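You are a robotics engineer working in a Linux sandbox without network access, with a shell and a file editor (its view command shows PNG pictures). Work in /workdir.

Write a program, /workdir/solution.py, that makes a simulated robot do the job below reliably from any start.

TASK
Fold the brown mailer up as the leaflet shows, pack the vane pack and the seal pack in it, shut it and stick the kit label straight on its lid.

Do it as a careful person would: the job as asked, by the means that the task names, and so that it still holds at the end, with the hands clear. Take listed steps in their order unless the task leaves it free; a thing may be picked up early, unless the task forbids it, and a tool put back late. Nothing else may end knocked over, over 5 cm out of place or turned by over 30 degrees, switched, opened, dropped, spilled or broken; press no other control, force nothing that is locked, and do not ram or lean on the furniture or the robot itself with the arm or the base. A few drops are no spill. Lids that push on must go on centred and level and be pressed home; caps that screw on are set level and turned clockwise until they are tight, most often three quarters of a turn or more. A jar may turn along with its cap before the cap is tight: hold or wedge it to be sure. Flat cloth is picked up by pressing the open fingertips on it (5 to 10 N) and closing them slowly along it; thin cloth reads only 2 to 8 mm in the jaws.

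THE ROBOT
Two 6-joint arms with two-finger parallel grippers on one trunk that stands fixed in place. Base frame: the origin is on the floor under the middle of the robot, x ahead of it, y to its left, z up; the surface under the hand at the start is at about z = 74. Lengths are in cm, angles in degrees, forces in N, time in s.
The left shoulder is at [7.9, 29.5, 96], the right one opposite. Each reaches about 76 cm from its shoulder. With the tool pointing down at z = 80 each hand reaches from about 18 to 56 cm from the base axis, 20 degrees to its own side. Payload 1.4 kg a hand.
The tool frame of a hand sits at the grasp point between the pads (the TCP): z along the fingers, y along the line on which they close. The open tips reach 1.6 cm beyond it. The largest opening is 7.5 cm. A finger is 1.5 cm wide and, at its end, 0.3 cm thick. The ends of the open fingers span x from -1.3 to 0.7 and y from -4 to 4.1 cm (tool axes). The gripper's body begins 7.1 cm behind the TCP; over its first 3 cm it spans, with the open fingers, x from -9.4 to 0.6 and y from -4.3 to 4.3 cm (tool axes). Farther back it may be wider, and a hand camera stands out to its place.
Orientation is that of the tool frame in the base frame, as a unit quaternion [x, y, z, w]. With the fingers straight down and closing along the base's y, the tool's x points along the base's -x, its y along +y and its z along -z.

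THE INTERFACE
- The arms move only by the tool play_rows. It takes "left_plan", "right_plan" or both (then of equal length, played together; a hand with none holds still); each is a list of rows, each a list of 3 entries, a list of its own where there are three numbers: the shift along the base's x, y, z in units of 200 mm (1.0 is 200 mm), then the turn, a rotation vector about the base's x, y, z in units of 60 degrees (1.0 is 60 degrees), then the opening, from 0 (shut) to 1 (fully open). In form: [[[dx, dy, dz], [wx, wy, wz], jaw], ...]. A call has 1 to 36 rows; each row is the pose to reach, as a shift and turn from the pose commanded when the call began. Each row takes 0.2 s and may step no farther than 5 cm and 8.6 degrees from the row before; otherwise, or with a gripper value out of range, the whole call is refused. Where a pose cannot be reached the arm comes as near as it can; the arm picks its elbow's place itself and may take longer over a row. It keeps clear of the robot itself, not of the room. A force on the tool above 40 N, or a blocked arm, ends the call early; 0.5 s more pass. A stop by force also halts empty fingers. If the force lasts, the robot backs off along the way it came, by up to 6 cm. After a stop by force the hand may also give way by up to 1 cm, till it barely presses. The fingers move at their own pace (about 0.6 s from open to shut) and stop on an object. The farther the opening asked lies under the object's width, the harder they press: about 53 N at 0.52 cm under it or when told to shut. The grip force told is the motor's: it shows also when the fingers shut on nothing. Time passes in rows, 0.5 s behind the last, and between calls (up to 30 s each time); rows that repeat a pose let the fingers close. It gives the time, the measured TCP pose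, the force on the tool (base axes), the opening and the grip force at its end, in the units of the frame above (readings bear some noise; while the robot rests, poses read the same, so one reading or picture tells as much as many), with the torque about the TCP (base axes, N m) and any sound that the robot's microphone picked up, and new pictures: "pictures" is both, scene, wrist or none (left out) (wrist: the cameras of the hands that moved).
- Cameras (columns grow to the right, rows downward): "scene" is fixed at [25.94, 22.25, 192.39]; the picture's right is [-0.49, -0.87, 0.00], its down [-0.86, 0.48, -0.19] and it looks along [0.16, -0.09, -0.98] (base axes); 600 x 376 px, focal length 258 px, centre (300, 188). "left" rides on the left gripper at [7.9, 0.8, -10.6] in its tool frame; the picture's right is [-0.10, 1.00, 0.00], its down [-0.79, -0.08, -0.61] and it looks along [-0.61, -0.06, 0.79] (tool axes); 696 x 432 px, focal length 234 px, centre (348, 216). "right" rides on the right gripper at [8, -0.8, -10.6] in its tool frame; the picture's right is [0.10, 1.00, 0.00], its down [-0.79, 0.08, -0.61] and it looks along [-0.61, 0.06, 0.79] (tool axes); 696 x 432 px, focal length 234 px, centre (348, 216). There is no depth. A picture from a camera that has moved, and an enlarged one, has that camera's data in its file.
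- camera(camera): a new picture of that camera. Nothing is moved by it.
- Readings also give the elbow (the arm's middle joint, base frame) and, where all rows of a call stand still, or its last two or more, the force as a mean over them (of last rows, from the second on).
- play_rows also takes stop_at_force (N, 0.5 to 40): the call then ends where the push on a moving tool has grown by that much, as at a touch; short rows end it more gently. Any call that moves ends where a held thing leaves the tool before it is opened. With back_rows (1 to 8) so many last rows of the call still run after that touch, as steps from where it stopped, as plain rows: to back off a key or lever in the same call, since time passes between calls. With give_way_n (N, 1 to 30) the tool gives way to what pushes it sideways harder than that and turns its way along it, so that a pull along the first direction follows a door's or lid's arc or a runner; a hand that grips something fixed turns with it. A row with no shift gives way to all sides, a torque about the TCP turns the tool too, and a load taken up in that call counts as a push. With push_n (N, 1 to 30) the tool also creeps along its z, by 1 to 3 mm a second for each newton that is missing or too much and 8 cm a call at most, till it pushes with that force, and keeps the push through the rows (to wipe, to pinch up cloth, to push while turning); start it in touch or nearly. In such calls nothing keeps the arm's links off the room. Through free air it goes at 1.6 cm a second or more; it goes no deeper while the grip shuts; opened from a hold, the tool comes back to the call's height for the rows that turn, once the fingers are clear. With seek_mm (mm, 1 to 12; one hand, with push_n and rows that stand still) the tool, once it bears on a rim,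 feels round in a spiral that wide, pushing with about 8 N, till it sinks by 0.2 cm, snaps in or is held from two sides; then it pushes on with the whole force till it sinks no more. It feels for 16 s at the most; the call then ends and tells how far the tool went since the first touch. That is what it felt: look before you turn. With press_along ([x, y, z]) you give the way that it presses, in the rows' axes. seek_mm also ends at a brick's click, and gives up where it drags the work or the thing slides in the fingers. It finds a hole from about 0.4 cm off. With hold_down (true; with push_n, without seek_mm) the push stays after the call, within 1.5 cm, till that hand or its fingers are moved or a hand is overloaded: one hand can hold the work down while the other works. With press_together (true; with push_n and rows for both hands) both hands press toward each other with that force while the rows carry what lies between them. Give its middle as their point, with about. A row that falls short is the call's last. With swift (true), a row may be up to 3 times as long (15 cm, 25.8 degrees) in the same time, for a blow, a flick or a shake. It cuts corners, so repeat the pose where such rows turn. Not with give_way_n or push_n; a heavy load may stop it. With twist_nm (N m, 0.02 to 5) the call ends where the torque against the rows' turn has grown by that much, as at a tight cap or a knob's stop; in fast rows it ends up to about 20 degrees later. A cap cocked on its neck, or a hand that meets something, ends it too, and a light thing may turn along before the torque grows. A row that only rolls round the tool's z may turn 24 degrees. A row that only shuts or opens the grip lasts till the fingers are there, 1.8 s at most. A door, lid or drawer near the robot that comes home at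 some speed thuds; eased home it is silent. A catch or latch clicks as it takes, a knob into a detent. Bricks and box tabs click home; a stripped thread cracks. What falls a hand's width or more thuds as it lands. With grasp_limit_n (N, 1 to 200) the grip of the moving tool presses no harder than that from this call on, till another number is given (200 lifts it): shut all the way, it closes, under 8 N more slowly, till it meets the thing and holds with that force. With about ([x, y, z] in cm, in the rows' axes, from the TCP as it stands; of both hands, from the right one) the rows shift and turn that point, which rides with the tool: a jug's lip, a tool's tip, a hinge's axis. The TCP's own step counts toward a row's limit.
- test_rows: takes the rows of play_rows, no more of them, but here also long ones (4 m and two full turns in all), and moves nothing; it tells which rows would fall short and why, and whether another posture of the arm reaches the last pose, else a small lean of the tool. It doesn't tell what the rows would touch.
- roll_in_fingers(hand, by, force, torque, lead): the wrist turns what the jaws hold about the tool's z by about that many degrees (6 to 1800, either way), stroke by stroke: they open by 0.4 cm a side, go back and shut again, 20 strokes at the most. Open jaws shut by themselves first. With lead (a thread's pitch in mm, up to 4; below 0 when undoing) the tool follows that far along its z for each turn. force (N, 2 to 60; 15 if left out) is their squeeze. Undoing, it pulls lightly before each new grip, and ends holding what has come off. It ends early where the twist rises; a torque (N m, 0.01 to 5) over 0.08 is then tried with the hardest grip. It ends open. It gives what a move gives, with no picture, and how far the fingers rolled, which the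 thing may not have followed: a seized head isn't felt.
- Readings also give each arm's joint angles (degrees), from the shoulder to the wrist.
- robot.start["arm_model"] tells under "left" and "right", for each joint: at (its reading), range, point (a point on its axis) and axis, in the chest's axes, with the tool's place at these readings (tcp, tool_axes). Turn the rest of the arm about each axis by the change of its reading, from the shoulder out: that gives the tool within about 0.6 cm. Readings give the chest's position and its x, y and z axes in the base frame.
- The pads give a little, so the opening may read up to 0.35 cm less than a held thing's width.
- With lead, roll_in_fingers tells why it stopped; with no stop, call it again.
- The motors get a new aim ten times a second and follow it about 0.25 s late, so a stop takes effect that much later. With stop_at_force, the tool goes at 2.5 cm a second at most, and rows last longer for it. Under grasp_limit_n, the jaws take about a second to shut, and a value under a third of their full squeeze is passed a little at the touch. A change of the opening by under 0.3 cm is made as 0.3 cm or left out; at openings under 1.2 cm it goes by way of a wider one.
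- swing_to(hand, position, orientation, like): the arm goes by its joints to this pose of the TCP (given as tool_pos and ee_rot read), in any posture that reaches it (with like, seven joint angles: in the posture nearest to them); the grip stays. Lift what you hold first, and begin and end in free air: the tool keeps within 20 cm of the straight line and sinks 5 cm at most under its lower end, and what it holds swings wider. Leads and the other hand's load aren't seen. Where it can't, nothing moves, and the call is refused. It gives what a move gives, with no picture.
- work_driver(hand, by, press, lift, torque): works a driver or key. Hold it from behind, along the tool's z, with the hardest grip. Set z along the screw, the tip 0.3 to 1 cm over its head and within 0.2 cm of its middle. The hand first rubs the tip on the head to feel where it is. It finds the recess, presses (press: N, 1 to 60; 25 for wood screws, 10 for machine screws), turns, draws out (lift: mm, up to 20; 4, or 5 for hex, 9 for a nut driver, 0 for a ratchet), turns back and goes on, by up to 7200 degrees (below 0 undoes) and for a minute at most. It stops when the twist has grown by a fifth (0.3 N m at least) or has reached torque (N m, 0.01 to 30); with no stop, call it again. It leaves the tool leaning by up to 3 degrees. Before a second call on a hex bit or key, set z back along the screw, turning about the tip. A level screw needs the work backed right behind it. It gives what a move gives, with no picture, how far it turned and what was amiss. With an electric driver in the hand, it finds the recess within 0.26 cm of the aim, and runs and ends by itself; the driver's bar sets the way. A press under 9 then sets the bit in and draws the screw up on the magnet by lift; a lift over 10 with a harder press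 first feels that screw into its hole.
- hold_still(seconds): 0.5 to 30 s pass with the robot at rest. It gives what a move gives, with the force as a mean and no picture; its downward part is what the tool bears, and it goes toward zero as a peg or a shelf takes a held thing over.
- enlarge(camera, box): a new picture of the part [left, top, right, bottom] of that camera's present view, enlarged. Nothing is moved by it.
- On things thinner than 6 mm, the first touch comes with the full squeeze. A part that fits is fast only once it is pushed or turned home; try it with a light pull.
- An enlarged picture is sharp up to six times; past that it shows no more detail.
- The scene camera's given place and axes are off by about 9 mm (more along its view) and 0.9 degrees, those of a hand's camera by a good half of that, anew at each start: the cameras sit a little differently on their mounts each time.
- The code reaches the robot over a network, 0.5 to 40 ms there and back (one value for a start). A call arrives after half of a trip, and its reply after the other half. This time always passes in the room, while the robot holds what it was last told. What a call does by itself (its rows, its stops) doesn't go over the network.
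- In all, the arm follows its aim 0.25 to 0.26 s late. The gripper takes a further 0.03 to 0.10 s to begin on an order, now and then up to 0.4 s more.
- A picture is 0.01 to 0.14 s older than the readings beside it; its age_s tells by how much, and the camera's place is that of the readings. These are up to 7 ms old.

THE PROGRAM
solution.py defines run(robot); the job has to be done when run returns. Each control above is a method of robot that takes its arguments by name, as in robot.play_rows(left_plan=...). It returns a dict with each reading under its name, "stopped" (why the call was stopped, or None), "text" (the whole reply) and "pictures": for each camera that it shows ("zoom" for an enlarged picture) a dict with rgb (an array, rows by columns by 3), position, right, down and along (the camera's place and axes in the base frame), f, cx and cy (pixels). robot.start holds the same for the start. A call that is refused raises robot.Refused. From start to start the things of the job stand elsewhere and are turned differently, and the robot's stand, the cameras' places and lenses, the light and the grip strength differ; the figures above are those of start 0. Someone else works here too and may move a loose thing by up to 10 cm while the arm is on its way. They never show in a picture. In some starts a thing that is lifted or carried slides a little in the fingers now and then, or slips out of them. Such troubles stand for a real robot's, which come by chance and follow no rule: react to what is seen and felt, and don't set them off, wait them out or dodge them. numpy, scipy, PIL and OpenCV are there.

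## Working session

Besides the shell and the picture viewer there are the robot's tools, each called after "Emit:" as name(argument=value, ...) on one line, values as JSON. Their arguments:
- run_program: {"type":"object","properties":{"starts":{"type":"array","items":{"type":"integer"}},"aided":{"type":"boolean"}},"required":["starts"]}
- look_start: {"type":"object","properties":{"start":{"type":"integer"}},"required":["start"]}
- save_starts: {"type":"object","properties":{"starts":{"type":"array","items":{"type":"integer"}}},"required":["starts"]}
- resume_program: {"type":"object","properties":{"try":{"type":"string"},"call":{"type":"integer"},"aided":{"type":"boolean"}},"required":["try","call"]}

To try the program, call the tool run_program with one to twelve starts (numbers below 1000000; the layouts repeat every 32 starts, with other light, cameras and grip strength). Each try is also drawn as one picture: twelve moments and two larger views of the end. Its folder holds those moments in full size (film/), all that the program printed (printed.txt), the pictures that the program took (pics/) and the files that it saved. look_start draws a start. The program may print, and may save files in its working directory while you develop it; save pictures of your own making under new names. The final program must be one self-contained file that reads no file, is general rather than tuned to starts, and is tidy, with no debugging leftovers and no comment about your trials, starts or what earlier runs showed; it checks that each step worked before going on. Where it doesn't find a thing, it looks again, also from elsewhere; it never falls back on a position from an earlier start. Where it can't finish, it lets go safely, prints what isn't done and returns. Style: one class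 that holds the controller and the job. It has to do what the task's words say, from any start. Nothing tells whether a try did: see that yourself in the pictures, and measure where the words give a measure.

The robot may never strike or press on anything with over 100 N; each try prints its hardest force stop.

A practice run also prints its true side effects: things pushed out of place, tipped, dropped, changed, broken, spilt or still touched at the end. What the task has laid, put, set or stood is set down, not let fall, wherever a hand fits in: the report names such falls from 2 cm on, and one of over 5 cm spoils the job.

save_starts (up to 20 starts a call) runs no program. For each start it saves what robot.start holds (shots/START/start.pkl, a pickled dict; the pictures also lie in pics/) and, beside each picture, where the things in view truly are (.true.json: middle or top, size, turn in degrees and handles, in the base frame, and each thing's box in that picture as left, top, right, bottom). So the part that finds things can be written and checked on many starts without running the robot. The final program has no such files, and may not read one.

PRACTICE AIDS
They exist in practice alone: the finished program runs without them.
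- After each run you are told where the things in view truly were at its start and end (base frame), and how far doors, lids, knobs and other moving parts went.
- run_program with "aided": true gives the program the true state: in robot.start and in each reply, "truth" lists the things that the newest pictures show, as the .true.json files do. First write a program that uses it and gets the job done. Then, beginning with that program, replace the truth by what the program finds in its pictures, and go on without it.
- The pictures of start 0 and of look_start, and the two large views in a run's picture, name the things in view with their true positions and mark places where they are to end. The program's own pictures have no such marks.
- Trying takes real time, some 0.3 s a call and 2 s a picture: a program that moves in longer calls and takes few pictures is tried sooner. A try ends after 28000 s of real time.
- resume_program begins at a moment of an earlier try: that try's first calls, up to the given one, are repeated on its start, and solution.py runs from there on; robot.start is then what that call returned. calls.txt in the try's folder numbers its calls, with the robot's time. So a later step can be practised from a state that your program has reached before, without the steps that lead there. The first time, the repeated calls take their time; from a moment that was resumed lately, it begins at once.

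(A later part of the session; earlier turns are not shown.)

```bash
cd /workdir; cat src/a_head.py; cat src/j_job.py; cat src/harness.py; cat dev/x23.py dev/x24.py; cat mk.py
```

```text
"""Fold a roll-end mailer, pack two packs in it, shut it and label it, with two soft arms.

Lengths are in cm, angles in degrees and forces in N. Box axes: x along the front wall, y from the
front wall toward the lid, z up, with the origin on the table under the middle of the bottom.
"""
import re
from collections import namedtuple
from contextlib import suppress
from copy import deepcopy
from functools import partial
from itertools import product

import cv2
import numpy as np
from scipy.ndimage import distance_transform_edt, map_coordinates, minimum_filter
from scipy.sparse.csgraph import dijkstra
from scipy.spatial import KDTree
from scipy.spatial.transform import Rotation

TABLE = 74.0
CARD = 0.3
LID_TOP = 6.7
HANDS = ('left', 'right')
SIDE = {'left': 1, 'right': -1}
OTHER = {'left': 'right', 'right': 'left'}
DOWN = np.diag([-1.0, 1.0, -1.0])
UP = np.array([0.0, 0.0, 1.0])

PACKS = {'seal pack': (7.0, 5.2, 1.7), 'vane pack': (5.8, 4.6, 1.8)}
LABEL = (10.0, 7.6, 7.5)
FEEDER = (12.0, 11.8, 7.5)
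ROOM_CORNER, ROOM_SIZE = np.array([0, -70, TABLE]), (90, 145, 40)

# The arm: links from the shoulder outward, joint limits, stiffness (N m / rad) and the lag by friction.
SHOULDER, UPPER_ARM, FOREARM = (2.0, 0, 0), (0, 0, 26.4), (-6.0, 0, 24.5)
WRIST, GRIPPER = (0, 0, 7.39), (4.39, 0, 16.63)
JOINT_LOW = np.array([-140, -86, 24, -86, -86, -116])
JOINT_HIGH = np.array([140, 116, 173, 86, 86, 116])
STIFFNESS = np.array([80.0, 80, 80, 12, 14, 10])
FRICTION = np.array([0.15, 0.33, 0.2, 0.28, 0.19, 0.21])
USUAL_POSTURE = np.array([0.0, 30, 100, 50, 0, 0])
LONGEST_LEAD = 10.5
JAW_SPAN = 7.5
FINGER_END = 1.6

# Balls (x, y, z, radius; tool axes) that enclose a finger and the rest of a hand.
FINGER_BALLS = np.array([(0, 0, 0.8, 0.8), (-1.2, 0, -2, 1.7), (-3, 0, -5, 2.7)])
HAND_BALLS = np.array([(-2.5, 0, -10, 4.3), (-6.5, 0, -10, 4.3), (8, 0, -10.6, 2.5), (3.5, 0, -12, 2),
                       (-4.4, 0, -16.6, 5)])

# A place for a hand: TCP, tool axes, opening (0 to 1) and the force that the fingertip exerts.
Pose = namedtuple('Pose', 'point axes jaw force')

# A panel of the flat blank: the panel it hangs on, a point of its crease, the direction from the
# crease to its free edge, and its outline.
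Panel = namedtuple('Panel', 'parent crease outward outline')


def blank_panels():
    """The panels of the mailer, each after the one that it hangs on."""
    def both(half):
        return half + [(-x, y) for x, y in half[::-1]]

    panels = {
        'bottom': Panel(None, None, None, both([(9.8, -6.15), (9.8, 6.15)])),
        'front': Panel('bottom', (0, -6.15), (0, -1),
                       both([(0.4, -11.6), (1.1, -12.65), (9.5, -12.65), (9.5, -6.15)])),
        'back': Panel('bottom', (0, 6.15), (0, 1), both([(9.5, 6.15), (9.5, 12.65)])),
        'lid': Panel('back', (0, 12.65), (0, 1), both([(8.7, 12.65), (8.7, 24.6)])),
        'flap': Panel('lid', (0, 24.6), (0, 1), both([(8.2, 24.6), (8.2, 28.2), (7.55, 29.75), (6.0, 30.4)])),
    }
    ear = [(9.5, 6.4), (14.85, 6.4), (15.25, 6.85), (15.25, 10.85), (12.7, 12.2), (9.5, 12.4)]
    wing = [(8.7, 12.85), (9.9, 13.25), (11.4, 14.05), (12.8, 15.6), (14.25, 17.85), (14.25, 21.9), (8.7, 23.9)]
    for side, sign in SIDE.items():
        for name, parent, outline in (
                ('front ear', 'front', [(x, -y) for x, y in ear]),
                ('back ear', 'back', ear),
                ('wing', 'lid', wing),
                ('outer', 'bottom', [(9.8, -6.27), (16.32, -6.27), (16.32, 6.27), (9.8, 6.27)]),
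                ('top', side + ' outer', [(16.32, -5.87), (17, -5.87), (17, 5.87), (16.32, 5.87)]),
                ('inner', side + ' top', [(17, -5.85), (23.3, -5.55), (23.3, 5.55), (17, 5.85)])):
            outline = [(-sign * x, y) for x, y in outline]
            panels[f'{side} {name}'] = Panel(parent, (outline[0][0], 0), (-sign, 0), outline)
    return panels


PANELS = blank_panels()

# Points round the lower and the upper face of each panel, equally many for each.
RIMS = np.array([[np.concatenate([np.linspace((*a, z), (*b, z), 6) for a, b in zip(corners, corners[1:] + corners[:1])])
                  for corners in ((panel.outline + panel.outline[-1:] * 4)[:8] for panel in PANELS.values())]
                 for z in (0, CARD)])

# Where a fingertip can take the card along (right half): near a panel's corner the table rubs least.
FLAT_SPOTS = [(7, -3.5), (7, 3.5), (7.8, 10.7), (7, 14.5), (12.4, 9), (14, -4), (14, 4), (7.8, -10.7), (12.4, -9)]

# How a hand may stand on such a spot: its roll, how far its lean points aside of its shoulder, and that lean.
PRESS_STANCES = [(0, -25, 20), (0, -10, 34), (-35, -10, 34), (0, -60, 25), (-35, 30, 25), (35, 30, 25)]

# The mailer's usual places (x, y, yaw) for the work on its back, on its front and sides, and on its flap.
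BACK_PLACE, FRONT_PLACE, FLAP_PLACE = (37, 0, 0), (41, 0, -90), (43, 5, -90)

# For the front (-1) and back (1) ears: some angles, and at each the hand's roll, its lean outward and to the back.
EAR_POSES = {-1: ((0, 90, 150), (0, 0, 0), (50, 52, 54), (0, -3, 0)),
             1: ((-20, 60, 100, 150), (-10, -10, -10, 0), (54, 52, 45, 30), (-12, -25, -35, -45))}


def turn(x=0.0, y=0.0, z=0.0):
    """The rotation matrix of a rotation vector."""
    return cv2.Rodrigues(np.radians([x, y, z], dtype=float))[0]


def turn_of(matrix):
    """The rotation vector of a rotation matrix."""
    return np.degrees(Rotation.from_matrix(matrix).as_rotvec())


def wrap(angle, period=360):
    return (angle + period / 2) % period - period / 2


def heading(vector):
    return np.degrees(np.arctan2(vector[1], vector[0]))


def polar(angle, length=1.0):
    return length * np.array([np.cos(np.radians(angle)), np.sin(np.radians(angle))])


def tool_axes(roll=0.0, lean=(0, 0)):
    """Fingers down and rolled about the vertical, then the hand's body leant toward (x, y)."""
    return turn(-lean[1], lean[0]) @ turn(z=roll) @ DOWN


class MailerJob:
    """The controller of the two arms, the vision, and the steps of the job."""

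    def __init__(self, robot):
        self.robot = robot
        self.readings = robot.start
        chest = np.array(robot.start['chest position'], float)
        self.mount = {hand: chest + (6, 30 * SIDE[hand], 0) for hand in HANDS}
        # What is estimated from pictures: the box's (x, y, yaw), each crease's angle, the scene camera's
        # error, and for each arm its joint offsets, base shift and camera error, and that camera's tilt when parked.
        self.model = {name: np.zeros(1) for name in PANELS} | {hand + ' parked': np.zeros(3) for hand in HANDS}
        self.model.update(box=np.array([40.0, 0, 0]), scene=np.zeros(6), left=np.zeros(15), right=np.zeros(15))
        self.sent = {hand: self.read_pose(hand) for hand in HANDS}
        self.goal = {hand: Pose(*self.sent[hand], self.opening(hand) / JAW_SPAN, np.zeros(3)) for hand in HANDS}
        self.slack = {hand: np.zeros(6) for hand in HANDS}
        self.sag = {hand: np.zeros(6) for hand in HANDS}
        self.aim = {hand: self.read_posture(hand) for hand in HANDS}
        self.edges = self.edge_samples()
        self.surface = self.surface_samples()
        self.spread = {}
        self.things = {}
        self.backdrop = np.zeros(ROOM_SIZE[:2], bool)
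        self.rehearsal = None
        self.clicks = 0
        self.put_back = None
        self.overview = self.last_look = None
        self.adrift = False
        self.undone = 'finding the things'
        self.troubles = (RuntimeError, robot.Refused)
        self.table_tint = 1.0
        self.map_room()


    # ------------------------------------------------------------------ the job

    def back_off(self):
        """After a trouble: put back what is carried, let go of the card and draw both hands clear."""
        put_back, self.put_back = self.put_back, None
        if put_back:
            with suppress(*self.troubles):
                put_back()
        for hand in HANDS:
            with suppress(*self.troubles):
                width = self.opening(hand) + 1.5 * (self.opening(hand) > 0.1)
                self.move(dwell=2, **{hand: self.shifted(self.goal[hand], 0)._replace(jaw=min(width / JAW_SPAN, 1))})
                self.withdraw(hand, 5)

    def achieve(self, what, done, moves, usual=None, tries=4):
        """Make some moves until a look shows that they have worked; `usual` is the mailer's place for them."""
        self.undone = what
        while not done():
            self.check(tries, 'it has not worked in several tries')
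            tries -= 1
            try:
                if usual:
                    self.arrange(moves, usual)
                moves()
            except self.troubles as trouble:
                print(f'Trouble with {what}: {trouble}.')
                self.back_off()
            self.look()

    def clear_packs(self):
        for name in sorted(PACKS, key=lambda name: -self.things[name][1]):
            self.achieve(f'putting the {name} aside', partial(self.is_aside, name), partial(self.put_aside, name))

    def fold_up(self):
        """Make a box of the blank."""
        self.achieve('raising the back wall', lambda: self.angle('back') > 72, self.fold_back, BACK_PLACE, 12)
        self.achieve('raising the front wall', lambda: self.angle('front') > 72, self.raise_front_wall, FRONT_PLACE)
        for hand in HANDS:
            self.achieve(f'turning in the {hand} ears', partial(self.ears_are_in, hand),
                         partial(self.turn_in_ears, hand), FRONT_PLACE)
            self.achieve(f'locking the {hand} side', partial(self.side_is_locked, hand),
                         partial(self.fold_side, hand), FRONT_PLACE, 6)
            side = [f'{hand} {part}' for part in ('outer', 'top', 'inner', 'front ear', 'back ear')]
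            for name in ('front', 'back', *side):
                self.creased(name, 89.6, 0.3)

    def fill_and_shut(self):
        """Pack both packs, turn the flap and the wings in, and shut the lid."""
        for name in ('vane pack', 'seal pack'):
            self.achieve(f'packing the {name}', partial(self.is_packed, name), partial(self.pack, name), tries=6)
        self.achieve('creasing the flap', lambda: self.angle('flap') > 50, self.crease_flap, FLAP_PLACE)
        for hand in HANDS:
            self.achieve(f'turning in the {hand} wing', lambda: self.angle(hand + ' wing') > 84,
                         partial(self.fold_wing, hand), FRONT_PLACE)
        self.achieve('shutting the lid', lambda: self.angle('lid') > 83, partial(self.shut_lid, 'left'), FRONT_PLACE)

    def work(self):
        """Do the whole job, or as much of it as can be done."""
        try:
            self.survey()
            self.clear_packs()
            self.fold_up()
            self.fill_and_shut()
            self.achieve('sticking the label on', self.is_labelled, self.label_lid)
            self.press_label()
        except self.troubles as trouble:
            print(f'Not done: {self.undone}, and all after it ({trouble}).')
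            self.back_off()
        with suppress(*self.troubles):
            self.park()

# ---- development harness
import sys,pickle,base64,traceback,time
from PIL import Image
np.set_printoptions(precision=2,suppress=True,linewidth=200)
class Refused(Exception): pass
sys.modules['__main__'].__dict__.setdefault('Refused',Refused)
class Proxy:
    def __init__(s,r):
        s._r=r; s.start=r.start; s.Refused=r.Refused; s.n=0; s.truth={}; s.log=[]; s.note(r.start)
    def note(s,r):
        for l in r['text'].split('\n'):
            if not l.startswith(('clock','left_','right_','chest','left joints allow','right joints allow','taken','truth','stops so far')) and 'it has an f' not in l and l.strip(): print('   >>',l[:300])
        if r.get('truth'):
            s.seen=[t['name'].replace('brown mailer ','') for t in r['truth']]
            s.truth.update(zip(s.seen,r['truth']))
    def __getattr__(s,k):
        f=getattr(s._r,k)
        def g(**a):
            r=f(**a); s.n+=1; s.note(r); return r
        return g
TN={'front':'front wall','back':'back wall','lid':'lid','flap':'tuck flap'}
for _s in HANDS:
    TN.update({_s+' front ear':_s+' front ear',_s+' back ear':_s+' back ear',_s+' wing':_s+' lid wing',_s+' outer':_s+' outer wall',_s+' top':_s+' wall top',_s+' inner':_s+' inner wall'})
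def short(n): return n if ' ' not in n else ''.join(w[0] for w in n.split())
def angles(j,names=None):
    r=j.robot
    if not r.truth: return ''
    t=r.truth['brown mailer']
    return ' '.join(f"{short(n)}={r.truth[TN[n]]['now']:.0f}"+('' if TN[n] in r.seen else '?') for n in (names or TN) if TN[n] in r.truth and (names or abs(r.truth[TN[n]]['now'])>1 and not(j.spread.get(n,9)<.5 and abs(r.truth[TN[n]]['now']-90)<7)))+f" box {t['centre'][:2]} {t['yaw']} tilt {t['tilt']}"
def show(j,tag='',hands=(),cam='scene',names=None):
    if cam: j.robot.camera(camera=cam)
    print(f"{j.readings['clock']:.0f} #{j.robot.n} {tag}",angles(j,names),*[f"{h[0]} {j.in_box(j.fingertip(h))} want {j.in_box(j.goal[h].point+1.6*j.goal[h].axes[:,2])} F {np.array(j.readings[h+'_contact_force'])@j.box_frame()[1]} w {j.opening(h)}" for h in hands])
def overlay(j,pic,name):
    o=pic['rgb'].copy()
    for c in j.faces()[1::2]:
        rim=np.concatenate([np.linspace(a,b,8) for a,b in zip(c,np.roll(c,-1,0))]); u,d=j.project(pic,rim)
        if (d>1).sum()>1: cv2.polylines(o,[np.round((u[d>1]-.5)*8).astype(np.int32)],True,(255,0,0),1,cv2.LINE_AA,3)
    Image.fromarray(o).save(name)
def checkpoint(j,name):
    j.readings=j.robot.hold_still(seconds=0.5)
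    st={k:v for k,v in j.__dict__.items() if k not in('robot','readings','edges','room','surface','troubles','overview') and not callable(v)}
    for k in('goal',): st[k]={h:tuple(p) for h,p in st[k].items()}
    pickle.dump((st,j.robot.n,j.robot.truth),open(f'ck_{name}.pkl','wb')); print(f'CHECKPOINT {name} call {j.robot.n} clock {j.readings["clock"]}')
def run(robot):
    sys.stdout=open('out.txt','w',buffering=1); t0=time.time()
    p=Proxy(robot); j=MailerJob(p); j.note=lambda t,*h,**k: j.rehearsal is None and show(j,t,h,**k)
    if STATE:
        st,p.n,tr=pickle.loads(base64.b64decode(STATE)); st['model']=j.model|st['model']; st.pop('troubles',0); p.truth=tr|p.truth; p.seen=[]; j.__dict__.update(st); j.goal={h:Pose(*v) for h,v in j.goal.items()}; j.map_room()
    try: experiment(j)
    except Exception: e=sys.exc_info(); print('EXC',repr(e[1])[:200],[(f.name,f.lineno) for f in traceback.extract_tb(e[2])][1:])
    print('real',round(time.time()-t0),'cpu',round(time.process_time()))
def draw_balls(j,name,pic,hands=HANDS):
    o=cv2.resize(pic['rgb'],None,fx=1.5,fy=1.5,interpolation=cv2.INTER_CUBIC)
    for h in hands:
        c,r=j.balls(h,Pose(*j.true_pose(h,j.read_posture(h)),j.opening(h)/7.5,None)); u,d=j.project(pic,c)
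        for a,b,e in zip(u,d,r):
            if b>3: cv2.circle(o,(int(a[0]*1.5),int(a[1]*1.5)),int(1.5*e*pic['f']/b),(255,0,0),1,cv2.LINE_AA)
    Image.fromarray(o).save(name)
def view_pose(j,hand,eye,target):
    eye,target=(j.box_frame()[0]+j.box_frame()[1]@v for v in(eye,target))
    al=(target-eye)/np.linalg.norm(target-eye); s=SIDE[hand]
    C=np.column_stack([(-.1*s,1,0),(-.79,-.08*s,-.61),(-.61,-.06*s,.79)]); u,_,v=np.linalg.svd(C); C=u@v
    r=np.cross(al,UP+(1e-3,0,0)); r/=np.linalg.norm(r); card=KDTree(j.card_points()); o=[]
    for a in range(0,360,15):
        R=turn(*a*al)@np.column_stack([r,np.cross(al,r),al])@C.T
        p=Pose(eye-R@(7.9,.8*s,-10.6),R,1.0,np.zeros(3)); c,rr=j.balls(hand,p)
        o.append((min(j.ease(hand,p),(card.query(c)[0]-rr).min(),(c[:,2]-rr).min()-TABLE,j.gap((c,rr),j.balls(OTHER[hand],j.goal[OTHER[hand]]))-4,5)-.002*abs(wrap(a)),a,p))
    e,a,p=max(o,key=lambda t:t[0]); print('view ease',round(e,1),'spin',a); return p
def experiment(j):
    hand='right'
    at = j.plane(90 + 90 * SIDE[hand], 0, SIDE[hand], 12)
    j.grip_front(OTHER[hand], at((24.5, 4), -5))
    j.curl_side(hand)
    at = j.plane(90 + 90 * SIDE[hand], 0, SIDE[hand], 25)
    for x,z in ((21,1.35),(20,1.27),(19,1.2),(18.3,1.2),(17.6,1.15),(17,1.15),(16.3,1.1),(15.6,1.1)):
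        j.push(hand,[at((x,z),55)],1)
        j.note(f'x {x}',hand,cam='right' if x in (19,17) else None)
        print('   torque',j.readings['right_ft_torque'],'lack',(j.posture(hand,j.goal[hand])-j.read_posture(hand)).round(1))
    j.note('end',hand)
def experiment(j): whole(j,'left_side')
import sys,glob,base64,pickle,re
class Refused(Exception): pass
s=''.join(open(f).read() for f in sorted(glob.glob('src/[a-y]_*.py')))
open('dev/job.py','w').write(s)
if len(sys.argv)==1:
    s=''.join(l for l in s.splitlines(True) if not l.lstrip().startswith('self.note(') and not l.rstrip().endswith('# debug'))+open('src/z_run.py').read()
else:
    st=''
    if len(sys.argv)>2:
        r,_,k=sys.argv[2].partition(':')
        f,=glob.glob(f'runs/{int(r):03d}_start{k or "*"}/ck_{sys.argv[3]}.pkl'); b=open(f,'rb').read(); st=base64.b64encode(b).decode(); print('resume',f.split('/')[1],'call',pickle.loads(b)[1])
    s+=open('src/harness.py').read()+open('dev/stages.py').read()+f'STATE={st!r}\n'+open('dev/'+sys.argv[1]+'.py').read()
compile(s,'s','exec'); open('solution.py','w').write(s)
```

```bash
cd /workdir; cat src/b_motion.py; cat v.sh s.sh; ls runs | tail -20
```

```text
    # ------------------------------------------------------------------ kinematics

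    def forward(self, hand, joints):
        """The TCP and tool axes of a posture, and a point and the axis of each joint."""
        swivel = turn(z=joints[0])
        upper, fore, link = (swivel @ turn(y=pitch) for pitch in np.cumsum(joints[1:4]))
        shoulder = self.mount[hand] + swivel @ SHOULDER
        elbow = shoulder + upper @ UPPER_ARM
        wrist = elbow + fore @ FOREARM
        centre = wrist + link @ WRIST
        axes = link @ turn(x=joints[4]) @ turn(z=joints[5])
        pivots = np.array([self.mount[hand], shoulder, elbow, wrist, centre, centre])
        spindles = np.array([UP, swivel[:, 1], swivel[:, 1], swivel[:, 1], link[:, 0], axes[:, 2]])
        return centre + axes @ GRIPPER, axes, pivots, spindles

    def inverse(self, hand, point, axes):
        """The posture that puts the tool at a pose; the arm is stretched if that is too far."""
        centre = point - axes @ GRIPPER - self.mount[hand]
        swivel = heading(centre)
        local = turn(z=-swivel) @ axes
        pitch = heading((local[2, 2], local[0, 2])) % 360
        swing = -np.degrees(np.arcsin(np.clip(local[1, 2], -1, 1)))
        roll = heading((turn(y=pitch) @ turn(x=swing)).T @ local[:, 0])
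        wrist = np.array([centre[2], np.hypot(*centre[:2]) - SHOULDER[0]]) - polar(pitch, WRIST[2])
        upper, fore = np.linalg.norm(UPPER_ARM), np.linalg.norm(FOREARM)
        bend = np.degrees(np.arccos(np.clip((wrist @ wrist - upper ** 2 - fore ** 2) / (2 * upper * fore), -1, 1)))
        shoulder = heading(wrist) - heading(polar(bend, fore) + (upper, 0))
        elbow = bend - heading((FOREARM[2], FOREARM[0]))
        return np.array([swivel, shoulder, elbow, pitch - shoulder - elbow, swing, roll])

    def base_shift(self, hand):
        """The shift of an arm's base that goes with its estimated joint offsets."""
        offsets, shift = self.model[hand][:6], self.model[hand][6:9]
        return shift + self.forward(hand, USUAL_POSTURE)[0] - self.forward(hand, USUAL_POSTURE + offsets)[0]

    def true_pose(self, hand, joints):
        """Where the tool truly is when the motors read a posture."""
        point, axes = self.forward(hand, joints + self.model[hand][:6])[:2]
        return point + self.base_shift(hand), axes

    def posture(self, hand, pose):
        """The joint aims that put the tool truly at a pose while the fingertip exerts its force."""
        joints = self.inverse(hand, pose.point - self.base_shift(hand), pose.axes)
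        point, axes, pivots, spindles = self.forward(hand, joints)
        levers = np.cross(spindles, point + FINGER_END * axes[:, 2] - pivots)
        give = levers @ pose.force / 100 / STIFFNESS
        return joints - self.model[hand][:6] + np.degrees(give) / max(np.linalg.norm(give @ levers) / LONGEST_LEAD, 1)

    def margin(self, hand, pose):
        """How many degrees the nearest joint stays off its limit at a pose; below 0 is out of reach."""
        joints = self.posture(hand, pose)
        return min((joints - JOINT_LOW).min(), (JOINT_HIGH - joints).min())

    def balls(self, hand, pose):
        """The centres and radii of balls that enclose a hand, its wrist motor and its forearm at a pose."""
        spread = np.array([0, pose.jaw * JAW_SPAN / 2, 0, 0])
        balls = np.vstack([FINGER_BALLS + spread, FINGER_BALLS - spread, HAND_BALLS])
        pivots, spindles = self.forward(hand, self.inverse(hand, pose.point, pose.axes))[2:]
        motor, forearm = pivots[4] - 6.3 * spindles[4], np.linspace(pivots[3], pivots[2], 4)[:3]
        return np.vstack([pose.point + balls[:, :3] @ pose.axes.T, motor, forearm]), np.r_[balls[:, 3], 3.8, [4.5] * 3]

    @staticmethod
    def gap(first, second):
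        """The room between two sets of balls."""
        return (np.linalg.norm(first[0][:, None] - second[0], axis=2) - first[1][:, None] - second[1]).min()

    def ease(self, hand, pose):
        """How well a pose can be taken, in cm: the least of its joint margin / 3 and its room to other things."""
        centres, radii = self.balls(hand, pose)
        room = np.minimum(self.room_at(centres), self.room_at(centres + np.clip(pose.force * (0.4, 0.4, 0), -2, 2)))
        return min(self.margin(hand, pose) / 3, (room - radii).min())

    # ------------------------------------------------------------------ readings and poses

    def read_pose(self, hand):
        return (np.array(self.readings[hand + '_tool_pos'], float),
                Rotation.from_quat(self.readings[hand + '_ee_rot']).as_matrix())

    def read_posture(self, hand):
        return self.inverse(hand, *self.read_pose(hand))

    def opening(self, hand):
        return self.readings[hand + '_grip_width']

    def fingertip(self, hand):
        """The true place of the point midway between the ends of the fingers."""
        point, axes = self.true_pose(hand, self.read_posture(hand))
        return point + FINGER_END * axes[:, 2]

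    def box_frame(self):
        x, y, yaw = self.model['box']
        return np.array([x, y, TABLE]), turn(z=yaw)

    def in_box(self, point):
        origin, axes = self.box_frame()
        return (point - origin) @ axes

    @staticmethod
    def pose(tip, axes, jaw=0.0, force=(0, 0, 0), on=(0, 0)):
        """The pose that brings the point `on` (tool x, y) at the fingers' end to `tip`."""
        return Pose(np.asarray(tip, float) - axes @ (*on, FINGER_END), axes, jaw, np.asarray(force, float))

    @staticmethod
    def tip_of(pose):
        return pose.point + FINGER_END * pose.axes[:, 2]

    def box_pose(self, tip, roll=0.0, lean=(0, 0), jaw=0.0, force=(0, 0, 0), on=(0, 0)):
        """A pose given in the box's axes."""
        origin, axes = self.box_frame()
        return self.pose(origin + axes @ tip, axes @ tool_axes(roll, lean), jaw, axes @ force, on)

    def carried(self, pose, box):
        """The pose that lies as this one does to the box, once the box is at (x, y, yaw)."""
        origin, axes = self.box_frame()
        spin = turn(z=box[2]) @ axes.T
        return Pose((*box[:2], TABLE) + spin @ (pose.point - origin), spin @ pose.axes, pose.jaw, spin @ pose.force)

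    @staticmethod
    def shifted(pose, shift):
        """The pose moved by a shift, and exerting no force."""
        return pose._replace(point=pose.point + shift, force=np.zeros(3))

    @staticmethod
    def between(start, end, share):
        """The pose that lies a share of the way from one pose to another."""
        point, _, jaw, force = (first + share * (last - first) for first, last in zip(start, end))
        return Pose(point, turn(*share * turn_of(end.axes @ start.axes.T)) @ start.axes, jaw, force)

    # ------------------------------------------------------------------ motion

    def move(self, step=3.0, dwell=0, **paths):
        """Lead one or both hands along straight lines through lists of poses, `step` cm a row at most."""
        paths = {hand: [path] if isinstance(path, Pose) else path for hand, path in paths.items()}
        if self.rehearsal is not None:
            self.rehearsal += [(hand, pose) for hand, path in paths.items() for pose in path]
            self.goal.update({hand: path[-1] for hand, path in paths.items()})
            return
        rows = {hand: [self.goal[hand]] for hand in paths}
        for index in range(max(map(len, paths.values()))):
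            legs = {hand: (rows[hand][-1], path[min(index, len(path) - 1)]) for hand, path in paths.items()}
            count = max(max(np.linalg.norm(end.point - start.point) / step,
                            np.linalg.norm(turn_of(end.axes @ start.axes.T)) / min(7.0, 3 + 3 * step),
                            np.linalg.norm(end.force - start.force) / (3 + 4 * step),
                            1) for start, end in legs.values())
            for share in np.linspace(0, 1, int(np.ceil(count - 1e-6)) + 1)[1:]:
                for hand, leg in legs.items():
                    rows[hand].append(self.between(*leg, share))
        self.play({hand: poses[1:] + poses[-1:] * dwell for hand, poses in rows.items()})

    def play(self, rows, **options):
        """Send true poses to the motors, in as many calls as they need."""
        if min(self.margin(hand, poses[-1]) for hand, poses in rows.items()) < -4:
            raise RuntimeError('a pose is out of reach')
        aims = {hand: [self.motor_aim(hand, pose) for pose in poses] for hand, poses in rows.items()}
        while any(aims.values()):
            aims = self.spaced(aims)
            plans = {hand: [[((point - self.sent[hand][0]) / 20).tolist(),
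                             (turn_of(axes @ self.sent[hand][1].T) / 60).tolist(), float(np.clip(jaw, 0, 1))]
                            for point, axes, jaw in aims[hand][:36]] for hand in aims}
            count = min(next((index for index, row in enumerate(plan) if np.linalg.norm(row[1]) > 2.7), len(plan))
                        for plan in plans.values())
            self.take(self.robot.play_rows(**{hand + '_plan': plan[:count] for hand, plan in plans.items()}, **options))
            stop, short = self.readings['stopped'], re.search(r'out of reach.*?row (\d+)', self.readings['text'])
            self.sent.update({hand: aims[hand][int(short[1]) - 1 if short else count - 1][:2] for hand in aims})
            if stop:
                self.sent = {hand: self.read_pose(hand) for hand in HANDS}
            self.adrift |= bool(stop or short)
            if stop and 'left the tool' in stop:
                count = max(int(re.search(r'row (\d+)', stop)[1]) - 1, 0)
            elif stop or short:
                self.goal = {hand: Pose(*self.true_pose(hand, self.read_posture(hand)), pose.jaw, np.zeros(3))
                             for hand, pose in self.goal.items()}
                raise RuntimeError('a move has been ' + ('stopped' if stop else 'out of reach'))
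            aims = {hand: aims[hand][count:] for hand in aims}
        self.goal.update({hand: poses[-1] for hand, poses in rows.items()})

    def motor_aim(self, hand, pose):
        """What to command next for a pose: each joint is led by its friction, in the way that it moves."""
        joints = self.posture(hand, pose) + self.sag[hand]
        self.slack[hand] = np.clip(self.slack[hand] + 2 * (joints - self.aim[hand]), -FRICTION, FRICTION)
        self.aim[hand] = joints
        return *self.forward(hand, np.clip(joints + self.slack[hand], JOINT_LOW, JOINT_HIGH))[:2], pose.jaw

    def trim(self, *hands):
        """In free air, make up for what the joints' readings still lack."""
        if self.rehearsal is not None:
            return
        self.wait(0.5)
        for hand in hands:
            lack = self.posture(hand, self.goal[hand]) - self.read_posture(hand)
            self.sag[hand] = np.clip(self.sag[hand] + lack, -1, 1)
        self.move(dwell=1, **{hand: self.goal[hand] for hand in hands})

    def spaced(self, aims):
        """The same aims, with rows put in wherever one would step too far."""
        rows = {hand: [(*self.sent[hand], self.goal[hand].jaw)] for hand in aims}
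        for ends in zip(*aims.values()):
            legs = [(rows[hand][-1], end, turn_of(end[1] @ rows[hand][-1][1].T)) for hand, end in zip(aims, ends)]
            count = 1 + int(max(max(np.linalg.norm(end[0] - start[0]) / 4.8, np.linalg.norm(swing) / 8.3)
                                for start, end, swing in legs))
            for share in np.arange(1, count + 1) / count:
                for hand, (start, end, swing) in zip(aims, legs):
                    rows[hand].append((start[0] + share * (end[0] - start[0]),
                                       turn(*share * swing) @ start[1], end[2]))
        return {hand: poses[1:] for hand, poses in rows.items()}

    def wait(self, seconds):
        if self.rehearsal is None:
            self.take(self.robot.hold_still(seconds=seconds))

    def take(self, reply):
        """Keep the readings of a reply, and count the clicks that it tells of."""
        self.readings = reply
        self.clicks += sum(line.count('click') for line in reply['text'].splitlines() if line.startswith('heard'))

    def route(self, hand, start, end, other, load=0.0):
        """The cost and the poses of the best way through free air; `other` is the other hand's balls.

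        The way runs by the joints between places near its two ends. `load` is the radius of a held thing.
        """
        def retreats(pose):
            shifts = [UP * height for height in (4, 10, 18, 27)] + [-pose.axes[:, 2] * way for way in (6, 14)]
            away = polar(heading(pose.point - card.data[card.data[:, 2].argsort()[-200:]].mean(0)), 8)
            return [self.shifted(pose, shift) for shift in shifts + [(*away, 3)]]

        card = KDTree(self.card_points())
        stops = [self.shifted(start, 0), end, self.home(hand)] + retreats(start) + retreats(end)
        postures = [np.clip(self.posture(hand, stop), JOINT_LOW + 2, JOINT_HIGH - 2) for stop in stops]

        def leg(first, last):
            count = 1 + int(max(np.linalg.norm(stops[last].point - stops[first].point) / 3.5,
                                np.abs(postures[last] - postures[first]).max() / 12))
            jaw = max(start.jaw, end.jaw) if first and last != 1 else stops[int(first > 0)].jaw
            return [Pose(*self.true_pose(hand, joints), jaw, np.zeros(3))
                    for joints in np.linspace(postures[first], postures[last], count + 1)[1:]]

        def toll(pose):
            centres, radii = self.balls(hand, pose)
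            centres, radii = np.vstack([centres, pose.point]), np.r_[radii, load]
            room = np.min([self.room_at(centres), card.query(centres)[0] - 1.5, centres[:, 2] - TABLE + 1.5], 0)
            return 1 + max(3 - min((room - radii).min(), self.gap((centres, radii), other) - 3), 0) ** 3

        costs = np.array([[np.linalg.norm(last.point - first.point) / 4 + 1 for last in stops] for first in stops])
        legs = {}
        while True:
            lengths, before = dijkstra(costs, indices=0, return_predecessors=True)
            way = [1]
            while way[0]:
                way.insert(0, before[way[0]])
            pairs = list(zip(way, way[1:]))
            if all(pair in legs for pair in pairs):
                path = [start] + [pose for pair in pairs for pose in legs[pair]][:-1]
                return lengths[1], path[1:] + [self.between(path[-1], end, share) for share in (0.55, 0.85, 1)]
            for pair in set(pairs) - set(legs):
                legs[pair] = leg(*pair)
                costs[pair] = 1 + sum(map(toll, legs[pair]))

    def travel(self, load=0.0, **ends):
        """Bring one or both hands to poses in free air, clear of each other and of all things."""
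        if self.rehearsal is not None:
            self.move(**ends)
            return
        options = []
        for order in dict.fromkeys((tuple(ends), tuple(ends)[::-1])):
            places, paths, total = dict(self.goal), {}, 0
            for hand in order:
                other = OTHER[hand]
                cost, paths[hand] = self.route(hand, places[hand], ends[hand], self.balls(other, places[other]), load)
                places[hand], total = ends[hand], total + cost
            options.append((total, paths))
        paths = min(options, key=lambda option: option[0])[1]
        self.sag.update({hand: np.zeros(6) for hand in ends})
        ways = {hand: [self.goal[hand]] + paths.get(hand, []) for hand in HANDS}
        gaps = [self.gap(*(self.balls(hand, ways[hand][:count + 1][-1]) for hand in HANDS))
                for count in range(1 + max(map(len, paths.values())))]
        if min(gaps) >= min(gaps[0], gaps[-1], 6):
            self.move(step=4.5, **paths)
        else:
            for hand, path in paths.items():
                self.move(step=4.5, **{hand: path})

    def home(self, hand):
        """The pose in which a hand is out of the scene camera's view of the work, and sees it from the side."""
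        return self.pose((29, 42 * SIDE[hand], TABLE + 21), tool_axes(0, (-18, 27 * SIDE[hand])), self.goal[hand].jaw)

    def park(self, *hands):
        self.travel(**{hand: self.home(hand) for hand in hands or HANDS})

    def withdraw(self, hand, distance):
        """Draw a hand back along its fingers."""
        pose = self.goal[hand]
        self.move(step=2, **{hand: [self.shifted(pose, 0), self.shifted(pose, -distance * pose.axes[:, 2])]})

    def check(self, condition, trouble):
        """Break off the present step unless a condition holds."""
        if not condition and self.rehearsal is None:
            raise RuntimeError(trouble)

    def pinch(self, hand, name):
        """Shut the jaws on a panel."""
        self.move(dwell=4, **{hand: self.goal[hand]._replace(jaw=0.0)})
        self.note('pinch ' + name, hand, cam=None)
        self.check(0.1 < self.opening(hand) < 1, f'the jaws have missed the {name}')
#!/bin/bash
# v.sh run_start from_pattern nlines [width]
grep -v "^CHECKPOINT\|^stray 0" runs/$1/out.txt | grep -A${3:-20} -m1 -- "$2" | sed -E "s/ tilt 0//; s/  +/ /g; s/\[ /[/g; s/ \]/]/g; s/; the commanded pose is now the measured one//; s/ (${5:-zzz})=[-0-9?\/]+//g" | cut -c1-${4:-200}
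#!/bin/bash
# summary of a run folder: steps, troubles
for d in runs/$1*/; do echo "$d $(tail -1 $d/out.txt)"; grep -E "^=====|^Trouble|^Not done|^EXC|^LOOK" $d/out.txt | sed -E 's/^===== (putting|raising|turning in|locking|packing|creasing|shutting|sticking) the /\n/; s/ clock / @/; s/^LOOK ([0-9]+).*/L\1/; s/^Trouble with [^:]*: /!/' | tr '\n' ' ' | sed -E 's/  +/ | /g' | cut -c1-${2:-1500}; echo; done
108_start8
109_start8
110_start13
111_start12
112_start1
112_start2
112_start3
112_start9
113_start3
114_start10
114_start11
114_start6
114_start7
115_start10
116_start10
117_start14
117_start15
117_start42
117_start5
118_start42
```

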